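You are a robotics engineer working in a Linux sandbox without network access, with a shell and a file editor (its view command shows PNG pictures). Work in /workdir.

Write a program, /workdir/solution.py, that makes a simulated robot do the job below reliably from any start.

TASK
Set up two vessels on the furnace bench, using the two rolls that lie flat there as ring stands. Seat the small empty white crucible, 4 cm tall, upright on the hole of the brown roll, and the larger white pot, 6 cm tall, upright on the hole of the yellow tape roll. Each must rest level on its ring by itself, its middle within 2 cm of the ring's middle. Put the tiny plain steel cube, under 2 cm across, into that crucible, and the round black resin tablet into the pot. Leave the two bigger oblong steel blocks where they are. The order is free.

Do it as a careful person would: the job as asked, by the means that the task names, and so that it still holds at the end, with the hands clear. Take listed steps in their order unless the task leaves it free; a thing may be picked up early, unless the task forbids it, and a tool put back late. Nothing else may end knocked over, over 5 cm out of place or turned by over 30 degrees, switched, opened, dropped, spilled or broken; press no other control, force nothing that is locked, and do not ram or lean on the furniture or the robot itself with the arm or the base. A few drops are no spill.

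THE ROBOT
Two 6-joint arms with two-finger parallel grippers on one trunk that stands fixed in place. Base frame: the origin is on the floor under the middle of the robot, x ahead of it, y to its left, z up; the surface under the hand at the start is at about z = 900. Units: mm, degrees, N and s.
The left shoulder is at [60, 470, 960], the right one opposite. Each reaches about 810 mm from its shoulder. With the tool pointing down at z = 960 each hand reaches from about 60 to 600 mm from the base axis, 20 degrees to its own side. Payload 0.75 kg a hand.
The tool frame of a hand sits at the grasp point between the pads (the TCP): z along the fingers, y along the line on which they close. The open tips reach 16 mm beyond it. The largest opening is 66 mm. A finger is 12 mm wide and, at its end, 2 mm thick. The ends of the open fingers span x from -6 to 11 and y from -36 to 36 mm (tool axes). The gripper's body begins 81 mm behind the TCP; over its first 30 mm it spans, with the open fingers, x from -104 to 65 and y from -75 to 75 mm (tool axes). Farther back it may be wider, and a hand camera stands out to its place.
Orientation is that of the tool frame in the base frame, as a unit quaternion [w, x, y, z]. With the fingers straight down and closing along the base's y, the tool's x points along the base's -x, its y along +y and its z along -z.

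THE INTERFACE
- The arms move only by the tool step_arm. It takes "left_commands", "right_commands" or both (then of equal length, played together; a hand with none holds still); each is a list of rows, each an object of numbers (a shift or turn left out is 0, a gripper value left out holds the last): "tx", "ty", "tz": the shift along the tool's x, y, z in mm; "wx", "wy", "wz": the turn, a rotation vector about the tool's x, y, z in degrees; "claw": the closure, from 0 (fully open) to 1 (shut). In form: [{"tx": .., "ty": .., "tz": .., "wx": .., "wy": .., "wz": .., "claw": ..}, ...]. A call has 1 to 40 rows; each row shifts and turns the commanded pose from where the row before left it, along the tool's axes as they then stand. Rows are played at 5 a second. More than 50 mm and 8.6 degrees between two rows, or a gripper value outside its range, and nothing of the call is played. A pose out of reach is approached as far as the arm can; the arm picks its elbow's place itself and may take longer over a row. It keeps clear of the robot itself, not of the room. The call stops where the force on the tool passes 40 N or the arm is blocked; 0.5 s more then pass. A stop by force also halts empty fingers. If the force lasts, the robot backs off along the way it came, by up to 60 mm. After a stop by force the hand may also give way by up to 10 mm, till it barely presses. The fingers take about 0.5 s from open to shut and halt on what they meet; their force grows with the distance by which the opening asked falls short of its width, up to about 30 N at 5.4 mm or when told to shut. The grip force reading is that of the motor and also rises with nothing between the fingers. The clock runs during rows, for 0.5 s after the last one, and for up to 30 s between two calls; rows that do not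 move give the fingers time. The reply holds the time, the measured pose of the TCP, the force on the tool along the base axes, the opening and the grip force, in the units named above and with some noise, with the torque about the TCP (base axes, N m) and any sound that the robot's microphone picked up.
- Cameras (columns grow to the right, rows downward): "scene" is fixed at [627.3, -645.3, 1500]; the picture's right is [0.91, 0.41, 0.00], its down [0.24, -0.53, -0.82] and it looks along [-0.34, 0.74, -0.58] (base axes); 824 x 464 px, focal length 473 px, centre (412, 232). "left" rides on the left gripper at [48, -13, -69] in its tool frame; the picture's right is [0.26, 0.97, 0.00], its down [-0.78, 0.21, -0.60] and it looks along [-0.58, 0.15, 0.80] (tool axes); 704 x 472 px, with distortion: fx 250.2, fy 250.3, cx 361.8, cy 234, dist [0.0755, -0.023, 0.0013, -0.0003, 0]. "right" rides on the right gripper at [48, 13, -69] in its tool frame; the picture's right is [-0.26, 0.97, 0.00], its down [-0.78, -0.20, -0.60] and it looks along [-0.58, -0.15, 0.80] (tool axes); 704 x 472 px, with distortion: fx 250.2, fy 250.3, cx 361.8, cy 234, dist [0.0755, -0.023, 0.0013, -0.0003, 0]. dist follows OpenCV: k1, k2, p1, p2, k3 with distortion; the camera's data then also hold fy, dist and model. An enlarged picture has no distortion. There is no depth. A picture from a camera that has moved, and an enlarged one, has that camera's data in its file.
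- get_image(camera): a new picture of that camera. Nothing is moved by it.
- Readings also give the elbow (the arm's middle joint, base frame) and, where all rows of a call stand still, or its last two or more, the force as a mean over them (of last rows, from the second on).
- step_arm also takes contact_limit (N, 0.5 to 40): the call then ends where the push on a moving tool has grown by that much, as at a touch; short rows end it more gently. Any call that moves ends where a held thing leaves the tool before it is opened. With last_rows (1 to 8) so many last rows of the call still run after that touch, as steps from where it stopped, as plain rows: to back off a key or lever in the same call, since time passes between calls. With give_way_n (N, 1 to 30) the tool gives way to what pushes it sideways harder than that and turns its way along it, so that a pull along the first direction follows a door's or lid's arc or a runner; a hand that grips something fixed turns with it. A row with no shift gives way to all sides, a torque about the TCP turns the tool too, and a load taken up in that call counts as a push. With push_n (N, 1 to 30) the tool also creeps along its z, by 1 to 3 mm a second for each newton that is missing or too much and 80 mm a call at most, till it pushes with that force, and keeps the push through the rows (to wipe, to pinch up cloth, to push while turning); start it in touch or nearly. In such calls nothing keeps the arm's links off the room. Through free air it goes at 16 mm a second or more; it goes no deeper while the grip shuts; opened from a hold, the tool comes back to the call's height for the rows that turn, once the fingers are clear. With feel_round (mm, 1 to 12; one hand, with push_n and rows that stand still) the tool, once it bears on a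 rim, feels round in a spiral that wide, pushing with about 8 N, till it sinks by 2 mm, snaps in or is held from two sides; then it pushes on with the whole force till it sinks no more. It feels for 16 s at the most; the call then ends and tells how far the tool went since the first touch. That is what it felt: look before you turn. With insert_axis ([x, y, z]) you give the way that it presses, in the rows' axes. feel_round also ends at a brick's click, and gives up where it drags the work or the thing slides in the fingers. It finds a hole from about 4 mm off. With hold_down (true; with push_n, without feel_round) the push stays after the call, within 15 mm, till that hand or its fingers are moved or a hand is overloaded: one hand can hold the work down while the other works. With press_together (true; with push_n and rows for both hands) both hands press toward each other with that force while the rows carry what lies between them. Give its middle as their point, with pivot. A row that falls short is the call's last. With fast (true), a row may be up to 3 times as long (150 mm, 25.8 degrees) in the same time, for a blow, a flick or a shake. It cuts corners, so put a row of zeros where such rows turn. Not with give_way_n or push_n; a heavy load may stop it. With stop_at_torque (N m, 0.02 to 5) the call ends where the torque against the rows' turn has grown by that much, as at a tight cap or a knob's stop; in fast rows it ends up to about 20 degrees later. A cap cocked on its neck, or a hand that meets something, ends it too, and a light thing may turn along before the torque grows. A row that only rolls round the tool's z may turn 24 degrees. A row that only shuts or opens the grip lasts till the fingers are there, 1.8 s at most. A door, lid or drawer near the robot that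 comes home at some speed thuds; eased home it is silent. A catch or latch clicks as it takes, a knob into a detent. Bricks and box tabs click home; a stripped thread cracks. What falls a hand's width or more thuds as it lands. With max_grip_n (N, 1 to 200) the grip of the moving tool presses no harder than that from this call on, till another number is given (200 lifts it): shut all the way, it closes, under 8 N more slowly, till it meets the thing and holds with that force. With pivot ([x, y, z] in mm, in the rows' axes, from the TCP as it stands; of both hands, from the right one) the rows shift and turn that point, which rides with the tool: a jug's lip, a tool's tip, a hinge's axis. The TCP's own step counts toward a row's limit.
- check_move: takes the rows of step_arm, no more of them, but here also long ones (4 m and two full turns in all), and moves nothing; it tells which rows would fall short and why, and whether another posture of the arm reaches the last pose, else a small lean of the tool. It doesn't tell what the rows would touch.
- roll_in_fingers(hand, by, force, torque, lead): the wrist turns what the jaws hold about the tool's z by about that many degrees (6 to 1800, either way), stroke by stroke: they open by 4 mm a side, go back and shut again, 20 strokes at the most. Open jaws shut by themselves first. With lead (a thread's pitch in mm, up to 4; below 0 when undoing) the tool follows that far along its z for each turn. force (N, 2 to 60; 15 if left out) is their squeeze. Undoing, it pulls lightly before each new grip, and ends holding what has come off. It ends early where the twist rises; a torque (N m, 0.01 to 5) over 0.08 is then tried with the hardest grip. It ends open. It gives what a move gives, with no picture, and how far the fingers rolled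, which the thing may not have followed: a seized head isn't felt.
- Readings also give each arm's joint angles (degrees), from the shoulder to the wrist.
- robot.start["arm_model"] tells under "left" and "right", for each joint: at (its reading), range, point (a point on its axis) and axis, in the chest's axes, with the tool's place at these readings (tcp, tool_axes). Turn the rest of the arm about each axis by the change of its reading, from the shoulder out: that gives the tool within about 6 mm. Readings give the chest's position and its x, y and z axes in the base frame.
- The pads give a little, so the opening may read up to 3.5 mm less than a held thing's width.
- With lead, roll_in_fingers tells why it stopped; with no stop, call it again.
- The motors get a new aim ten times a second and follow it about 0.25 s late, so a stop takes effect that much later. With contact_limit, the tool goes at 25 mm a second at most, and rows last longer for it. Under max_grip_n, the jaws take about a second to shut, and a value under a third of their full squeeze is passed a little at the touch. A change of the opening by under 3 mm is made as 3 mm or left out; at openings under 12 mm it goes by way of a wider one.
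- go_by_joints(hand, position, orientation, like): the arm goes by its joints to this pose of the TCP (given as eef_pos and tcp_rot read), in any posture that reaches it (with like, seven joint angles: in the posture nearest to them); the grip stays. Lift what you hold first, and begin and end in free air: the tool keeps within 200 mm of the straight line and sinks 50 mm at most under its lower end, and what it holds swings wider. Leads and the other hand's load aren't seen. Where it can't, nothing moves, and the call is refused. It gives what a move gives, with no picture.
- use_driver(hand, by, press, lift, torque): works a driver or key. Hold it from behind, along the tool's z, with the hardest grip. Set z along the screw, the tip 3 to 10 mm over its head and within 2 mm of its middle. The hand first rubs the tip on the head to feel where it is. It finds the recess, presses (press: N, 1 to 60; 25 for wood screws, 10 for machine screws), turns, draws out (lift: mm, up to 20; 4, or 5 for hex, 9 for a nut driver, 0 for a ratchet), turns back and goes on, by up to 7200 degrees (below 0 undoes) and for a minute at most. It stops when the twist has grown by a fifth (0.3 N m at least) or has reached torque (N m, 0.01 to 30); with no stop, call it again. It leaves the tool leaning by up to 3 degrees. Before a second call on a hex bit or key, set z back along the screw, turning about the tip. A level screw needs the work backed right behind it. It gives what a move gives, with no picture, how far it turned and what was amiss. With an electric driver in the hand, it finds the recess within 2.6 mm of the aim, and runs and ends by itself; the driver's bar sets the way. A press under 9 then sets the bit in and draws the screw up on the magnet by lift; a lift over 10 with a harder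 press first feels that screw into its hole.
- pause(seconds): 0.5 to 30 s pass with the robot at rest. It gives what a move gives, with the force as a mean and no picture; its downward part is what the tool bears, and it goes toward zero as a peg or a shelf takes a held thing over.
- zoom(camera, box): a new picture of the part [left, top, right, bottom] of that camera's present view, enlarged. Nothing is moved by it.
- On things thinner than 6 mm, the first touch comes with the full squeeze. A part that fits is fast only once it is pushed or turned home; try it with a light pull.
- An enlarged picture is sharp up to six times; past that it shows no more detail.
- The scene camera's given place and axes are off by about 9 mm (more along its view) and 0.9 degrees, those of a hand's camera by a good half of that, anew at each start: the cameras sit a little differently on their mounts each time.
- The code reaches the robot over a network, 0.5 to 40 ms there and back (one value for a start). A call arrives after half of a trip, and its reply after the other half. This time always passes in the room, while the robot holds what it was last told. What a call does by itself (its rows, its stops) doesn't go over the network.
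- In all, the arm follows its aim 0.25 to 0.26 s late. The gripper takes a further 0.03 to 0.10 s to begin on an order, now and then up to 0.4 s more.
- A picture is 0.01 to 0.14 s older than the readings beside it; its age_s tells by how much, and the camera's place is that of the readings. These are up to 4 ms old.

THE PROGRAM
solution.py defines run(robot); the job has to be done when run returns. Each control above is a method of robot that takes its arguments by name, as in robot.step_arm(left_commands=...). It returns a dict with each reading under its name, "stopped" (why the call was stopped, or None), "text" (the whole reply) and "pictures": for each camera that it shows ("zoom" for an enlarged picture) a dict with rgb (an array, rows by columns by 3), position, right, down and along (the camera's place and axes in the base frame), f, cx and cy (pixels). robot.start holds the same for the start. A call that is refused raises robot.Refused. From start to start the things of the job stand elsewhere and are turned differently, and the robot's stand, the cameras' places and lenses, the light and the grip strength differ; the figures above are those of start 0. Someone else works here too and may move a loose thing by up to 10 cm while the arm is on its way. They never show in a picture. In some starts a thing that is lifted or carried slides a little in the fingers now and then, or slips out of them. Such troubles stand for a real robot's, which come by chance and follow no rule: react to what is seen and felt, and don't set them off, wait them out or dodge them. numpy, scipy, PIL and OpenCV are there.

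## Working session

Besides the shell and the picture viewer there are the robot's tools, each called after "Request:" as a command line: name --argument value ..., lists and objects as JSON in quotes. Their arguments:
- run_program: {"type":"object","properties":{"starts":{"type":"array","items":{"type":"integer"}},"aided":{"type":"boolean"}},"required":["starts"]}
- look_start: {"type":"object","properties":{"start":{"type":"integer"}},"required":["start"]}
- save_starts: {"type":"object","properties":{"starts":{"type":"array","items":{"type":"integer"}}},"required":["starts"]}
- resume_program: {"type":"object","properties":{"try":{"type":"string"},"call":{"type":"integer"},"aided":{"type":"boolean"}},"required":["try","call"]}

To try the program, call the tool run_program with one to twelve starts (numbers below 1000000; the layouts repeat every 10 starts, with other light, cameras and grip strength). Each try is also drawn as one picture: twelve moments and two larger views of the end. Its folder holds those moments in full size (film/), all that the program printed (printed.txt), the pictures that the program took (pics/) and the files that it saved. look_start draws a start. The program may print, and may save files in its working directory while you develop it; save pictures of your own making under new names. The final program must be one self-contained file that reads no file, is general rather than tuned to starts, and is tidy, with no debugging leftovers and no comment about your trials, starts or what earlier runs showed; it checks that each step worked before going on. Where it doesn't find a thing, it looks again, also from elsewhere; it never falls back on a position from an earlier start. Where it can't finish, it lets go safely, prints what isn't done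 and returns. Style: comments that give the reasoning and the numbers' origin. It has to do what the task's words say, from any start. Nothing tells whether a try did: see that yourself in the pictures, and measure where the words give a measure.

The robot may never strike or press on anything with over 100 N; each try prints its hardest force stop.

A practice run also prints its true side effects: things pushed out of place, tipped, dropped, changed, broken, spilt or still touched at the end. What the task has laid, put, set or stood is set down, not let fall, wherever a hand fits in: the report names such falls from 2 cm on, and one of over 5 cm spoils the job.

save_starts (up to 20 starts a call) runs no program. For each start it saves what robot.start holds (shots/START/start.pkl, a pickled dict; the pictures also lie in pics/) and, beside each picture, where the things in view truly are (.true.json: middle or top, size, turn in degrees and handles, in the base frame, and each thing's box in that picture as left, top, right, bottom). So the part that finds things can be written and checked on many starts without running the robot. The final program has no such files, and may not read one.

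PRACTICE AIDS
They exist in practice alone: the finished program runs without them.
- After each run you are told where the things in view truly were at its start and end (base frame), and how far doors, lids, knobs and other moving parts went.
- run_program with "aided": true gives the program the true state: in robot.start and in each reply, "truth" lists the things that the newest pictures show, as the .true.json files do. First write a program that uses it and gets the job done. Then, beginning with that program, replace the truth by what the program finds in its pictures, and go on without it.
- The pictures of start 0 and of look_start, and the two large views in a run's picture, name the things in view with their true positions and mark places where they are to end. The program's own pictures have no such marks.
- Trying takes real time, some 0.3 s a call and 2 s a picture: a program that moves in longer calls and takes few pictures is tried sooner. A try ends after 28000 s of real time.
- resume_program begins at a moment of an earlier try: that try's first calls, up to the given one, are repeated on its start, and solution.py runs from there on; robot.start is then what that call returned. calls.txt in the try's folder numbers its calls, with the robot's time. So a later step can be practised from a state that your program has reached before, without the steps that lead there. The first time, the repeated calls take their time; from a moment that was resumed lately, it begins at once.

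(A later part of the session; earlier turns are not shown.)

```bash
cd /workdir; cat src/2_models.py
```

```text
# ---------------------------------------------------------------------------------------------
# What there is. The sizes were measured in enlarged pictures. A thing's frame sits in the middle
# of its foot.
# ---------------------------------------------------------------------------------------------

class Body:
    """Solids that move as one. Its pose is `base`, nudged by six numbers of the filter."""

    def __init__(self, name, solids, rests=(), colour=None, tolerance=0.2):
        self.name, self.solids, self.shape = name, solids, solids[0]
        self.rests = rests          # the ways it can lie on the bench
        self.colour = colour        # test on the logarithm of its top's colour over the bench's
        self.tolerance = tolerance  # how well its edges match the model
        self.base = None            # None while its place is unknown
        self.holder = None          # the arm in whose tool frame `base` is given
        self.inside = None          # the vessel that it lies in
        self.slot = None

    @property
    def height(self):
        return self.shape.rings[-1, 0, 2]


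def turned(rest, step, span=180):
    return list(about("z", np.arange(0, span, step)) @ rest)


def on_its_side(shape):
    """The pose of a round thing that lies on the line from its widest place to the one below."""
    (r0, r1), (z0, z1) = shape.radii[-3:][:2], shape.heights[-3:][:2]
    T = about("y", 90 - np.degrees(np.arctan2(r1 - r0, z1 - z0)))
    T = shift(-apply(T, shape.middle[None])[0]) @ T
    return shift(-apply(T, shape.rings)[..., 2].min() * UP) @ T


def is_yellow(c):
    return min(c[0], c[1]) - c[2] > 0.4


def is_brown(c):
    return c[0] - c[1] > 0.1 and c[1] < -0.1 and not is_yellow(c)


def is_grey(c):
    return np.ptp(c) < 0.4


def is_white(c):
    return is_grey(c) and c.mean() > -0.05


def is_black(c):
    return is_grey(c) and c.mean() < -0.3


def make_things():
    """The loose things, the easiest to recognise first: each find rules out places for the next."""
    upright = [np.eye(4)]
    block = Box(-20, 20, -15, 15, 0, 16, 0.7)
    stud = Round([(13, 0), (13, 77)])
    cube = Box(-9, 9, -8, 8, 0, 14, 0.7)
    pot = Round([(27.75, 0), (32, 60)], wall=3, rim=-1, marks=[(29, 1)])
    crucible = Round([(12.9, 0), (20.1, 14), (22.4, 38.5), (22.2, 40)], wall=2.5, rim=-1,
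                     marks=[(19.9, 1)])
    things = [
        Body("yellow roll", [Round([(45, 0), (45, 50)], marks=[(22.5, 1)])], upright, is_yellow),
        Body("brown roll", [Round([(50, 0), (50, 40)], marks=[(22, -1), (19.5, 1)])], upright,
             is_brown),
        Body("pot", [pot], upright, is_white),
        Body("crucible", [crucible], upright, is_white, tolerance=0.35),
        Body("tablet", [Round([(18, 0), (18, 22)], outline=1)], upright, is_black),
        Body("block", [block], turned(np.eye(4), 10), is_grey, tolerance=0.3),
        Body("second block", [block], turned(np.eye(4), 10), is_grey, tolerance=0.3),
        Body("stud", [stud], upright, is_grey, tolerance=0.5),
        Body("second stud", [stud], upright, is_grey, tolerance=0.5),
        Body("cube", [cube], turned(np.eye(4), 15), is_grey, tolerance=0.3),
    ]
    return {thing.name: thing for thing in things}


def make_furniture():
    """Bench, furnace and oven, from the bench's front edge in line with the furnace's middle.

    The first body has the edges that are sharp enough to look for; the second has the parts that
    are only to be kept clear of.
    """
    plain = [Box(0, 650, -780, 1460, -30, 0),        # bench top
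             Box(260, 580, -380, 140, 0, 12),        # furnace: base plate,
             Box(270, 526, -375, -150, 12, 122),     # control box,
             Box(329, 556, -125, 125, 190, 250),     # chamber,
             Box(328, 329, -45, 45, 198, 245),       # warning label,
             Box(331, 531, -100, 100, 250, 280),     # lid
             Box(200, 590, 390, 850, 15, 496),       # oven: housing,
             Box(180, 200, 390, 850, 118, 496)]      # door
    rough = [Box(307, 540, -120, 120, 12, 190),      # quench pot and the chamber's legs
             Box(253, 330, -47, 47, 175, 191),       # handle of the drop gate
             Box(312, 330, -68, 68, 170, 196),       # drop gate
             Box(340, 380, -20, 20, 280, 325),       # knob of the lid
             Box(243, 270, -219, -185, 49, 83),      # heat switch
             Box(136, 180, 427, 443, 253, 362),      # oven: handle,
             Box(172, 200, 650, 810, 44, 80),        # dials,
             Box(260, 310, 362, 390, 0, 40)]         # fixing bracket
    return Body("furniture", plain, tolerance=2.0), rough


# The hand, in the tool frame. A finger is a wedge, 10 mm wide and 2 mm thick at its end, given
# here for the shut hand; it only touches things with its last few millimetres.
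TIP = np.array([3.0, 0.0, 16.0])
MAX_OPENING = 66.0
FINGER_TIP = Solid([rectangle(-15.6, 15.6, 3.8, 18.4, -22), rectangle(-1.95, 7.9, 0, 1.9, 16)],
                   pitch=0.7, outline=1, creases=False)
FINGER_ROOT = Solid([rectangle(-20, 20, 8, 38, -81), rectangle(-28, 29, 5, 37, -48),
                     rectangle(-15.6, 15.6, 3.8, 18.4, -22)], pitch=6.0)
HAND_CAMERA = Box(36, 68, -28, 28, -96, -62)
HAND_PARTS = [Box(-32, 32, -76, 76, -112, -81),      # rail
              Box(-108, -32, -26, 26, -140, -81),    # unused camera and its bracket
              Box(-34, 34, -34, 34, -225, -112)]     # motors, up to the wrist
MIRROR = np.diag([1.0, -1.0, 1.0, 1.0])


def finger_frames(opening):
    return [side @ shift([0, opening / 2, 0]) for side in (np.eye(4), MIRROR)]


# ---------------------------------------------------------------------------------------------
# The arm: waist, shoulder, elbow, and a roll-pitch-roll wrist.
# ---------------------------------------------------------------------------------------------

# From robot.start["arm_model"]; the upper arm is cranked forward by atan(60 / 300).
UPPER_ARM, FOREARM, WRIST_TO_TCP, CRANK = 305.85, 300.0, 199.8, 11.23
LINK = Box(-35, 35, -35, 35, -30, 320, pitch=50)

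# The filter's numbers for one arm, and how large they may be. The joints' zeros are off, most of
# all in the wrist; the links sag under their weight; the camera sits askew on the hand. What
# this does not explain is called play, and is forgotten as the arm moves on.
ZEROS, SAG, STAND, PLAY, MOUNT = (slice(0, 6), slice(6, 9), slice(9, 12), slice(12, 18),
                                  slice(18, 24))
ARM_SPREAD = np.array([1, 1, 1, 3, 2.5, 2, 0.6, 0.6, 0.6, 5, 5, 5,
                       1.2, 1.2, 1.2, 0.3, 0.3, 0.3, 4, 4, 4, 0.35, 0.35, 0.35])


class Arm:
    """Kinematics and present readings. Both arms' joints are counted as the right one's are."""

    def __init__(self, name, start):
        self.name = name
        self.shoulder = np.add(start["chest position"], start["arm_model"][name]["point"][1])
        self.side = np.sign(self.shoulder[1])
        self.read(start)
        self.mount = inv(self.forward(self.joints)) @ camera_pose(start["pictures"][name])
        self.command = self.joints.copy()  # where the motors were last told to go
        self.slack = np.zeros(6)           # command minus joint, as far as friction explains it
        self.load = None
        self.slot = None

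    def read(self, reply):
        T = shift(reply[self.name + "_eef_pos"])
        T[:3, :3] = Rotation.from_quat(np.roll(reply[self.name + "_tcp_rot"], -1)).as_matrix()
        self.joints = self.inverse(T)
        self.opening = reply[self.name + "_opening"]

    def links(self, q):
        """Poses at the shoulder, the elbow and the TCP, each with z along its link."""
        upper = shift(self.shoulder) @ about("z", q[..., 0]) @ about("y", q[..., 1] + CRANK)
        fore = upper @ shift(UPPER_ARM * UP) @ about("y", q[..., 2] - CRANK)
        wrist = about("z", q[..., 3]) @ about("y", q[..., 4]) @ about("z", q[..., 5])
        return upper, fore, fore @ shift(FOREARM * UP) @ wrist @ shift(WRIST_TO_TCP * UP)

    def forward(self, q):
        return self.links(q)[2]

    def inverse(self, T):
        """Joints with the elbow up and the wrist bent down; out of reach, with a straight arm."""
        wrist = place(T) - WRIST_TO_TCP * T[..., :3, 2] - self.shoulder
        span = np.clip(norm(wrist), 10, UPPER_ARM + FOREARM)

        def corner(a, b):
            return np.degrees(np.arccos(np.clip((a * a + span ** 2 - b * b) / (2 * a * span),
                                                -1, 1)))

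        waist = np.degrees(np.arctan2(wrist[..., 1], wrist[..., 0]))
        slope = np.degrees(np.arctan2(norm(wrist[..., :2]), wrist[..., 2]))
        shoulder = slope - corner(UPPER_ARM, FOREARM) - CRANK
        forearm = slope + corner(FOREARM, UPPER_ARM)
        W = about("y", -forearm) @ about("z", -waist) @ T
        last = np.degrees([np.arctan2(W[..., 1, 2], W[..., 0, 2]), np.radians(lean(W)),
                           np.arctan2(W[..., 2, 1], -W[..., 2, 0])])
        return np.stack([waist, shoulder, forearm - shoulder, *last], -1)

    def joint_errors(self, q, errors):
        """Wrong zeros, and a sag that grows with the lever of each link's weight."""
        upper = np.sin(np.radians(q[..., 1] + CRANK))
        fore = np.sin(np.radians(q[..., 1] + q[..., 2]))
        hand = np.sin(np.radians(q[..., 1] + q[..., 2] + q[..., 4]))
        sag = errors[..., SAG] * np.stack([upper + (fore + hand) / 2, fore + hand / 2, hand], -1)
        return errors[..., ZEROS] + sag @ np.eye(6)[[1, 2, 4]]

    def true_pose(self, q, errors):
        T = self.forward(q + self.joint_errors(q, errors))
        return shift(errors[..., STAND]) @ nudge(T, errors[..., PLAY])

    def joints_for(self, T, errors):
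        """The joint readings at which the tool truly is at T."""
        q = self.inverse(nudge(shift(-errors[STAND]) @ T, -errors[PLAY]))
        return q - self.joint_errors(q - self.joint_errors(q, errors), errors)


def camera_pose(picture):
    T = shift(picture["position"])
    u, _, v = np.linalg.svd(np.array([picture["right"], picture["down"], picture["along"]]).T)
    T[:3, :3] = u @ v
    return T
```

```bash
cd /workdir; cat dev/vis0.py; cat dev/base.py
```

```text
import sys; sys.path.insert(0,'/workdir/dev')
from base import *
from scipy.optimize import least_squares
def circle(r,z,n=32):
    a=np.arange(n)*2*np.pi/n
    return np.c_[r*np.cos(a),r*np.sin(a),np.full(n,float(z))]
def rect(x0,x1,y0,y1,z): return np.array([[x0,y0,z],[x1,y0,z],[x1,y1,z],[x0,y1,z]],float)
class Solid:
    def __init__(s,rings,marks=(),pitch=1.0):
        rings=np.array(rings,float); m,n=rings.shape[:2]; s.corners=rings.reshape(-1,3); mid=s.corners.mean(0)
        faces=[rings[0]]+[np.array([rings[k,i],rings[k,(i+1)%n],rings[k+1,(i+1)%n],rings[k+1,i]]) for k in range(m-1) for i in range(n)]+[rings[-1]]
        N=np.array([np.cross(f-f.mean(0),np.roll(f,-1,0)-f.mean(0)).sum(0) for f in faces]); N/=np.linalg.norm(N,axis=1)[:,None]
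        C=np.array([f.mean(0) for f in faces]); N*=np.sign(((C-mid)*N).sum(1))[:,None]
        s.N=N; s.D=(N*C).sum(1); top=len(faces)-1
        side=lambda k,i: 0 if k<0 else top if k==m-1 else 1+k*n+i%n
        E=[(rings[k,i],rings[k,(i+1)%n],side(k-1,i),side(k,i),k) for k in range(m) for i in range(n)]
        E+=[(rings[k,i],rings[k+1,i],side(k,i-1),side(k,i),50+k) for k in range(m-1) for i in range(n)]
        E+=[(a,b,top,top,100+j) for j,mk in enumerate(marks) for a,b in zip(mk,np.roll(mk,-1,0))]
        P=[];T=[];F=[];L=[];G=[]
        for a,b,f,g,tag in E:
            l=np.linalg.norm(b-a); k=max(1,int(round(l/pitch)))
            for t in (np.arange(k)+.5)/k: P.append(a+t*(b-a));T.append((b-a)/k);F.append((f,g));G.append(tag)
        s.P,s.T,s.F,s.G=map(np.array,(P,T,F,G))
        s.sharp=((N[s.F[:,0]]*N[s.F[:,1]]).sum(1)<0.7)|(s.F[:,0]==s.F[:,1])
    def visible(s,eye):
        f=(s.N@eye>s.D)[s.F]
        return np.flatnonzero((f[:,0]!=f[:,1])|(s.sharp&f[:,0]))
    def hides(s,eye,X,grow=0.):
        a=s.N@eye-s.D-grow; b=X@s.N.T-s.D-grow
        with np.errstate(all='ignore'): t=a/(a-b)
        tin=np.where((a>0)&(b<=0),t,0).max(1); tout=np.where((a<=0)&(b>0),t,1).min(1)
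        return (tin<tout)&~((a>0)&(b>0)).any(1)
def lathe(prof,marks=(),n=32,pitch=0.7): return Solid([circle(r,z,n) for r,z in prof],[circle(r,prof[-1][1],n) for r in marks],pitch)
def box(x0,x1,y0,y1,z0,z1,pitch=0.7): return Solid([rect(x0,x1,y0,y1,z0),rect(x0,x1,y0,y1,z1)],pitch=pitch)
class View:
    def __init__(s,c):
        s.c=c; s.rgb=c['rgb']; s.h,s.w=s.rgb.shape[:2]
        M=np.array([c['right'],c['down'],c['along']]).T; u,_,v=np.linalg.svd(M); s.R=s.R0=u@v; s.p=s.p0=np.array(c['position'],float)
        s.f=np.array([c['f'],c.get('fy',c['f'])]); s.cc=np.array([c['cx'],c['cy']]); s.dist=c.get('dist',np.zeros(5))
        s.img=cv2.GaussianBlur(np.log(s.rgb.astype(np.float32)+25),(0,0),0.8)
    def pix(s,d):
        z=np.maximum(d[...,2],1e-3); x=np.clip(d[...,0]/z,-1.9,1.9); y=np.clip(d[...,1]/z,-1.9,1.9)
        k1,k2,p1,p2=s.dist[:4]; r2=np.minimum(x*x+y*y,3.2); g=1+k1*r2+k2*r2*r2
        return np.stack([x*g+2*p1*x*y+p2*(r2+2*x*x), y*g+p1*(r2+2*y*y)+2*p2*x*y],-1)*s.f+s.cc+OFF
    def project(s,X): return s.pix((X-s.p)@s.R)
    def sample(s,U):
        U=U.astype(np.float32); return cv2.remap(s.img,U[...,0],U[...,1],cv2.INTER_LINEAR,borderMode=cv2.BORDER_REPLICATE)
    def outline(s,solid,R,t,gap=3.):
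        i=solid.visible((s.p-t)@R); X=solid.P[i]@R.T+t
        u=s.project(X); d=s.project(X+solid.T[i]@R.T)-u; l=np.linalg.norm(d,axis=1)+1e-9
        ok=((X-s.p)@s.R[:,2]>10)&(u[:,0]>3)&(u[:,1]>3)&(u[:,0]<s.w-4)&(u[:,1]<s.h-4)
        ok&=np.diff(np.floor(np.cumsum(l*ok)/gap),prepend=0)>0
        return i[ok],X[ok],u[ok],np.c_[d[ok,1],-d[ok,0]]/l[ok,None]
    def profile(s,u,n,L):
        k=np.arange(-L-1,L+2.); tg=np.c_[-n[:,1],n[:,0]]
        U=u[:,None]+k[None,:,None]*n[:,None]
        I=sum(s.sample(U+j*tg[:,None]) for j in(-1,0,1))/3
        return (I[:,2:]-I[:,:-2])/2
    def match(s,u,n,L,pol=None):
        g=s.profile(u,n,L+1); m=np.sqrt((g**2).mean(2))
        if pol is not None: m=m*(g.mean(2)*pol[:,None]>=0)
        c=m[:,1:-1]; peak=(c>=m[:,:-2])&(c>m[:,2:]); k=np.arange(-L,L+1)
        j=np.argmax(peak*np.sqrt(c)*np.exp(-(k/(0.8*L))**2),1); r=np.arange(len(u))
        a,b,c=m[r,j],m[r,j+1],m[r,j+2]
        off=k[j]+np.clip(0.5*(a-c)/np.minimum(a-2*b+c,-1e-9),-.5,.5)
        return off,b*peak[r,j]
OFF=-0.5
def shapes(q=None):
    return {'crucible':lathe([(13,0),(18,9),(21.3,22),(22.8,40)],[19.5]),'emery cloth roll':lathe([(50,0),(50,40)],[21,19]),'dosing pot':lathe([(28,0),(32,60)],[29]),
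     'tape roll':lathe([(45,0),(45,50)],[24]),'resin tablet':lathe([(18,0),(18,22)]),'steel section':box(-9,9,-8,8,0,14),'steel test block':box(-20,20,-15,15,0,16)}
SH=shapes()
def placed(truth): return [(t['name'],SH[t['name']],rv([0,0,t['yaw']]),np.array(t['centre'][:2]+[900.])) for t in truth if t['name'] in SH]
def collect(v,things,dark=None):
    out=[]
    for k,(nm,so,R,t) in enumerate(things):
        i,X,u,n=v.outline(so,R,t)
        ok=np.ones(len(i),bool)
        for j,(_,s2,R2,t2) in enumerate(things):
            if j!=k and len(i): ok&=~s2.hides((v.p-t2)@R2,(X-t2)@R2,1.)
        if dark is not None and len(i): ok&=dark[u[:,1].astype(int),u[:,0].astype(int)]==0
        out.append((np.full(ok.sum(),k),i[ok],X[ok],u[ok],n[ok]))
    return [np.concatenate(a) for a in zip(*out)]
def fingermask(v):
    m=(cv2.GaussianBlur(v.rgb.max(2),(0,0),1)<62).astype(np.uint8); m=cv2.morphologyEx(m,cv2.MORPH_OPEN,np.ones((5,5)))
    n,lab=cv2.connectedComponents(m); keep=set(lab[-1])|set(lab[250:,0])|set(lab[200:,-1]); keep.discard(0)
    return cv2.dilate(np.isin(lab,list(keep)).astype(np.uint8),np.ones((7,7)))
def localise(v,things,dark,wide=True):
    if wide:
        K,I,X,u,n=collect(v,things,dark); g=[cv2.Sobel(v.img,cv2.CV_32F,1-a,a)/8 for a in(0,1)]
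        J=[cv2.GaussianBlur((a*b).mean(2),(0,0),1.5) for a,b in((g[0],g[0]),(g[0],g[1]),(g[1],g[1]))]; J=np.dstack(J)
        if dark is not None: J[dark>0]=0
        best=(-1,);sel=slice(None,None,max(1,len(X)//200)); d=((X-v.p)@v.R)[sel]; nn=n[sel]; W=np.c_[nn[:,0]**2,2*nn[:,0]*nn[:,1],nn[:,1]**2]
        G=np.array([[a,b,c] for a in np.arange(-7,7.1,.7) for b in np.arange(-7,7.1,.7) for c in np.arange(-6,6.1,1.5)]); Rs=rv(G)
        U=v.pix(np.einsum('nj,gjk->gnk',d,Rs)).astype(np.float32)
        S=np.sqrt(np.maximum((cv2.remap(J,U[...,0],U[...,1],cv2.INTER_LINEAR)*W).sum(2),0)); S=(S/(S+0.03)).mean(1)
        v.R=v.R@Rs[S.argmax()]
    for L,sc in((10,3),(8,2),(6,1.5),(4,1),(3,.5),(2,.4),(2,.3)):
        K,I,X,u,n=collect(v,things,dark); off,m=v.match(u,n,L); w=m/(m+0.02); tgt=u+off[:,None]*n
        p0,R0=v.p,v.R
        def res(x):
            R=rv(x[3:])@R0; e=((v.pix((X-p0-x[:3])@R)-tgt)*n).sum(1)*w
            return np.r_[e,(p0+x[:3]-v.p0)/40*sc,vr(R@v.R0.T)/10*sc]
        x=least_squares(res,np.zeros(6),loss='cauchy',f_scale=sc,max_nfev=8).x; v.p=p0+x[:3]; v.R=rv(x[3:])@R0
    e=res(x)[:-6]; return ((np.abs(off)<1)&(m>0.01)).mean(),len(e)
def overlay(v,things,z=2,dark=None):
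    im=cv2.resize(v.rgb,None,fx=z,fy=z,interpolation=cv2.INTER_CUBIC).copy()
    K,I,X,u,n=collect(v,things,dark)
    for a in u: cv2.circle(im,(int(round(((a[0]+.5)*z-.5)*16)),int(round(((a[1]+.5)*z-.5)*16))),12,(255,0,0),-1,cv2.LINE_AA,4)
    return im
import numpy as np, pickle, json, cv2
from scipy.spatial.transform import Rotation as Ro
np.set_printoptions(precision=2,suppress=True,linewidth=200)
def rot(q): return Ro.from_quat([q[1],q[2],q[3],q[0]]).as_matrix()
def rv(v): return Ro.from_rotvec(np.radians(v)).as_matrix()
def vr(R): return np.degrees(Ro.from_matrix(R).as_rotvec())
DOWN=np.diag([-1.,1,-1])
def ori(az,tilt,roll=0): return rv([0,0,az])@rv([0,-tilt,0])@DOWN@rv([0,0,roll])
class Bot:
    def __init__(s,robot):
        s.r=robot; s.log=[('start',{},robot.start)]; s.last=dict(robot.start)
        s.cmd={h:(np.array(robot.start[h+'_eef_pos']),rot(robot.start[h+'_tcp_rot'])) for h in('left','right')}
    def call(s,name,**kw):
        r=getattr(s.r,name)(**kw); s.last.update(r); s.log.append((name,kw,dict(s.last,cmd=dict(s.cmd),pictures=r.get('pictures',{})))); return r
    def go(s,h,p,R,claw=None,step=30,**kw):
        p0,R0=s.cmd[h]; p=np.array(p,float); w=vr(R0.T@R)
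        n=max(1,int(np.ceil(max(np.linalg.norm(p-p0)/step,np.linalg.norm(w)/7))))
        rows=[]
        for i in range(n):
            Ri=R0@rv(w*i/n); t=Ri.T@(p-p0)/n
            rows.append(dict(zip(['tx','ty','tz','wx','wy','wz'],map(float,list(t)+list(w/n)))))
        if claw is not None: rows[0]['claw']=claw
        rows+=[{}]
        s.cmd[h]=(p,R)
        r=s.call('step_arm',**{h+'_commands':rows},**kw)
        if 0: print(h,"cmd",p,'err',np.array(r[h+'_eef_pos'])-p,vr(rot(r[h+'_tcp_rot'])@R.T),'F',r[h+'_wrist_force'],'op',r[h+'_opening'],r[h+'_joint angles'],r['stopped'])
        return r
    def save(s): pickle.dump(s.log,open('log.pkl','wb'))
```

```bash
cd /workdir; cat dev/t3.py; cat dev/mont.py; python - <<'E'
import pickle
s=pickle.load(open('shots/0/start.pkl','rb'))
for k,v in s.items():
    if k=='pictures':
        for c,p in v.items(): print(c,{a:(b if a!='rgb' else b.shape) for a,b in p.items()})
    else: print(k,str(v)[:600])
E
```

```text
from vis0 import *
from PIL import Image
from mont import mont
# finger shape fit
LEN=38
def fcorn(s,sg,op):
    xa,xb,t0,sa,sb,so,si=s; y=op/2
    r0=np.array([[xa,y,16],[xb,y,16],[xb,y+t0,16],[xa,y+t0,16]])
    r1=np.array([[xa-sa*LEN,y+si*LEN,16-LEN],[xb+sb*LEN,y+si*LEN,16-LEN],[xb+sb*LEN,y+t0+so*LEN,16-LEN],[xa-sa*LEN,y+t0+so*LEN,16-LEN]])
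    return np.array([r0,r1])*[1,sg,1]
pics=[]
def add(key,h,c,r):
    v=View(c); Rt=rot(r[h+'_tcp_rot']); pt=np.array(r[h+'_eef_pos']); sg=1 if h=='right' else -1
    v.p0=np.array([47.8,12.7*sg,-68.6]); a=np.array([-0.577,-0.153*sg,0.8025]); ri=np.array([-0.2562*sg,0.9666,0]); M=np.c_[ri,np.cross(a,ri),a]; u,_,w=np.linalg.svd(M); v.R0=u@w
    pics.append((key,v,r[h+'_opening']))
for s in range(20):
    d=pickle.load(open(f'shots/{s}/start.pkl','rb'))
    for h in('left','right'): add((s,h),h,d['pictures'][h],d)
log=pickle.load(open('runs/004_start4/log.pkl','rb'))
Z=[(kw['camera'],r) for n,kw,r in log if n=='zoom']
for h,r in Z[:5]+Z[16:21]: add((4,h),h,r['pictures']['zoom'],r)
keys=sorted({p[0] for p in pics}); M={k:np.zeros(6) for k in keys}
S=np.array([-2.6,8.3,2.5,.31,.23,.36,0.07])
def setv(v,x): v.p=v.p0+x[:3]; v.R=rv(x[3:])@v.R0
ED=[((0,i),(0,(i+1)%4)) for i in range(4)]+[((0,i),(1,i)) for i in range(4)]
def samples(v,op,S):
    out=[]
    for sg in(1,-1):
        C=fcorn(S,sg,op); so=Solid(C,pitch=100); fa=so.N@v.p>so.D
        for e,(a,b) in enumerate(ED):
            f=(fa[0],fa[1+e]) if e<4 else (fa[1+(e-5)%4],fa[1+e-4])
            if f[0]==f[1]: continue
            for t in (np.linspace(.2,.8,4) if e<4 else np.linspace(.05,1,12)):
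                if e<4 and np.linalg.norm(C[a]-C[b])<4: continue
                out.append((0 if sg>0 else 1,*a,*b,t))
    return np.array(out)
def pts(sm,op,S):
    C=np.array([fcorn(S,1,op),fcorn(S,-1,op)]); i=sm[:,:5].astype(int); A=C[i[:,0],i[:,1],i[:,2]];B=C[i[:,0],i[:,3],i[:,4]]
    return A+sm[:,5:]*(B-A),B-A,C.mean((1,2))[i[:,0]]
def corr(v,op,L):
    sm=samples(v,op,S); X,T,mid=pts(sm,op,S); u=v.project(X); d=v.project(X+T*.01)-u; n=np.c_[d[:,1],-d[:,0]]/np.linalg.norm(d,axis=1)[:,None]
    n*=np.sign(((u-v.project(mid))*n).sum(1))[:,None]
    off,m=v.match(u,n,int(L*v.f[0]/250),np.ones(len(u))); ok=(m>0.05)&(u>4).all(1)&(u[:,0]<v.w-4)&(u[:,1]<v.h-4)
    return sm[ok],(u+off[:,None]*n)[ok],n[ok]
def sjac(res,x,J):
    f=res(x); O=np.zeros(J.shape)
    for i in range(7):
        d=np.zeros(len(x)); d[i]=1e-4; O[:,i]=(res(x+d)-f)/1e-4
    for i in range(6):
        d=np.zeros(len(x)); d[7+i::6]=1e-4; O[:,7+i::6]=((res(x+d)-f)/1e-4)[:,None]*J[:,7+i::6]
    return O
# coarse
for k in keys:
    v,op=[(v,op) for kk,v,op in pics if kk==k][0]; setv(v,np.zeros(6)); sm=samples(v,op,S); X,T,mid=pts(sm,op,S); u=v.project(X); d=v.project(X+T*.01)-u; n=np.c_[d[:,1],-d[:,0]]/np.linalg.norm(d,axis=1)[:,None]; n*=np.sign(((u-v.project(mid))*n).sum(1))[:,None]
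    g=np.arange(-12,12.1,1); G=np.array([[a,b,c] for a in g for b in g for c in g]); U=v.project(X[None]-G[:,None])
    sc=np.tanh(3*(v.sample(U+3*n)-v.sample(U-3*n)).mean(2)).mean(1); M[k][:3]=G[sc.argmax()]
for it,L in enumerate((10,8,6,5,4,3,3)):
    D=[]
    for k,v,op in pics: setv(v,M[k]); D.append(corr(v,op,L))
    def res(x):
        Sx=x[:7]; o=[]
        for (k,v,op),(sm,tg,n) in zip(pics,D):
            j=7+6*keys.index(k); setv(v,x[j:j+6]); o.append(((v.project(pts(sm,op,Sx)[0])-tg)*n).sum(1)*(1 if v.f[0]>300 else .7))
        m=x[7:].reshape(-1,6); return np.r_[np.concatenate(o),(m/[4,4,4,.4,.4,.4]).ravel()*.3]
    x0=np.r_[S,np.concatenate([M[k] for k in keys])]
    import scipy.sparse as sp
    rows=np.concatenate([np.full(len(d[0]),keys.index(p[0])) for p,d in zip(pics,D)]+[np.repeat(np.arange(len(keys)),6)])
    J=np.c_[np.ones((len(rows),7)),np.repeat(rows[:,None]==np.arange(len(keys)),6,1)]
    s=least_squares(res,x0,jac=lambda x:sjac(res,x,J),loss='cauchy',f_scale=L/6,max_nfev=25,x_scale='jac'); S=s.x[:7]
    for i,k in enumerate(keys): M[k]=s.x[7+6*i:13+6*i]
    print(np.round(S,3).tolist(),np.median(np.abs(s.fun)))
A=np.array([M[k] for k in keys]); print(A.mean(0),A.std(0),np.abs(A).max(0)); print(M[(4,'right')],M[(4,'left')],M[(3,'right')],M[(14,'right')],M[(13,'right')])
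ims=[]
for k,v,op in [pics[40],pics[42],pics[46],pics[1]]:
    setv(v,M[k]); im=v.rgb.copy()
    for a in v.project(pts(samples(v,op,S),op,S)[0]): cv2.circle(im,(int(a[0]*16),int(a[1]*16)),16,(255,0,0),-1,cv2.LINE_AA,4)
    ims.append(Image.fromarray(im))
mont(ims,'v/m.png',2,.8)
import sys
from PIL import Image, ImageDraw
def mont(files,out,cols=2,scale=1.0,label=True):
    ims=[f if isinstance(f,Image.Image) else Image.open(f).convert('RGB') for f in files]
    ims=[im.resize((int(im.width*scale),int(im.height*scale)),Image.LANCZOS) if scale!=1 else im for im in ims]
    w=max(i.width for i in ims);h=max(i.height for i in ims)
    M=Image.new('RGB',(w*cols,h*((len(ims)+cols-1)//cols)))
    for i,im in enumerate(ims):
        M.paste(im,((i%cols)*w,(i//cols)*h))
        if label and isinstance(files[i],str): ImageDraw.Draw(M).text(((i%cols)*w+3,(i//cols)*h+3),files[i].split('/')[-1],fill=(255,0,255))
    M.save(out)
if __name__=='__main__':
    mont(sys.argv[4:],sys.argv[1],int(sys.argv[2]),float(sys.argv[3]))
stopped None
text time_s: 0.0
left_eef_pos: [275.8, 91.3, 1145.6]
left_tcp_rot: [-0.003, 0.001, 1.0, 0.006]
left_wrist_force: [0.2, 0.5, 0.0]
left_wrist_torque: [0.04, 0.06, 0.01]
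left_opening: 66.1
left_gripper_force: 0.1
left_joint angles: [60.3, 22.2, 0.0, 42.2, -0.1, 116.5, 60.2]
left_elbow: [142.9, 324.0, 1214.9]
right_eef_pos: [258.1, -131.3, 1146.5]
right_tcp_rot: [-0.003, -0.001, 1.0, -0.004]
right_wrist_force: [-0.2, -0.8, 0.0]
right_wrist_torque: [0.01, -0.02, -0.02]
right_opening: 66.1
right_gripper_force: 0.1
right_joint angles: [59.7, 10.3, 0.0, 59.9, 0.1, 110.4, 59.5]
right_elbow: [117.0, -373.0, 
time_s 0.0
left_eef_pos [275.8, 91.3, 1145.6]
left_tcp_rot [-0.003, 0.001, 1.0, 0.006]
left_wrist_force [0.2, 0.5, 0.0]
left_wrist_torque [0.04, 0.06, 0.01]
left_opening 66.1
left_gripper_force 0.1
left_joint angles [60.3, 22.2, 0.0, 42.2, -0.1, 116.5, 60.2]
left_elbow [142.9, 324.0, 1214.9]
right_eef_pos [258.1, -131.3, 1146.5]
right_tcp_rot [-0.003, -0.001, 1.0, -0.004]
right_wrist_force [-0.2, -0.8, 0.0]
right_wrist_torque [0.01, -0.02, -0.02]
right_opening 66.1
right_gripper_force 0.1
right_joint angles [59.7, 10.3, 0.0, 59.9, 0.1, 110.4, 59.5]
right_elbow [117.0, -373.0, 1245.0]
chest position [-0.1, 0.1, 960.1]
chest axes [[1.0, 0.0004, 0.0], [-0.0004, 1.0, 0.0], [0.0, 0.0, 1.0]]
scene {'position': array([ 627.3, -645.3, 1500. ]), 'right': array([0.9104, 0.4137, 0.    ]), 'down': array([ 0.2387, -0.5252, -0.8168]), 'along': array([-0.3379,  0.7436, -0.5769]), 'f': 473.1, 'cx': 412.0, 'cy': 232.0, 'age_s': 0.033, 'rgb': (464, 824, 3)}
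right {'position': array([ 210.7, -118. , 1215.8]), 'right': array([ 0.2538,  0.9672, -0.0094]), 'down': array([ 0.7793, -0.1986,  0.5943]), 'along': array([ 0.573 , -0.1582, -0.8041]), 'f': 250.2, 'cx': 361.8, 'cy': 234.0, 'fy': 250.3, 'dist': array([ 0.0755, -0.023 ,  0.0013, -0.0003,  0.    ]), 'model': 'radial', 'age_s': 0.04, 'rgb': (472, 704, 3)}
left {'position': array([ 228.4,   78.2, 1214.1]), 'right': array([-0.2546,  0.967 ,  0.0134]), 'down': array([0.7791, 0.1969, 0.5951]), 'along': array([ 0.5729,  0.162 , -0.8035]), 'f': 250.2, 'cx': 361.8, 'cy': 234.0, 'fy': 250.3, 'dist': array([ 0.0755, -0.023 ,  0.0013, -0.0003,  0.    ]), 'model': 'radial', 'age_s': 0.048, 'rgb': (472, 704, 3)}
arm_model {'left': {'at': [60.34, 22.16, 0.0, 42.17, -0.06, 116.46, 60.18], 'range': [[-175.0, 175.0], [-104.0, 70.0], [0.0, 0.0], [2.0, 178.0], [-175.0, 175.0], [-105.0, 126.0], [-175.0, 175.0]], 'point': [[60.0, 470.0, -48.1], [60.0, 470.0, 0.0], [60.0, 470.0, 0.0], [143.3, 323.8, 255.4], [232.5, 167.1, 342.0], [277.1, 88.8, 385.4], [276.5, 90.1, 280.6]], 'axis': [[0.0, 0.0, -1.0], [0.869, 0.4949, 0.0], [0.0, 0.0, 0.0], [0.869, 0.4949, 0.0], [-0.446, 0.7832, -0.4332], [0.8688, 0.4952, 0.0009], [0.006, -0.0124, 0.9999]], 'slides': [False, False, False, False, False, False, False], 'tcp': [276.0, 91.3, 
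```

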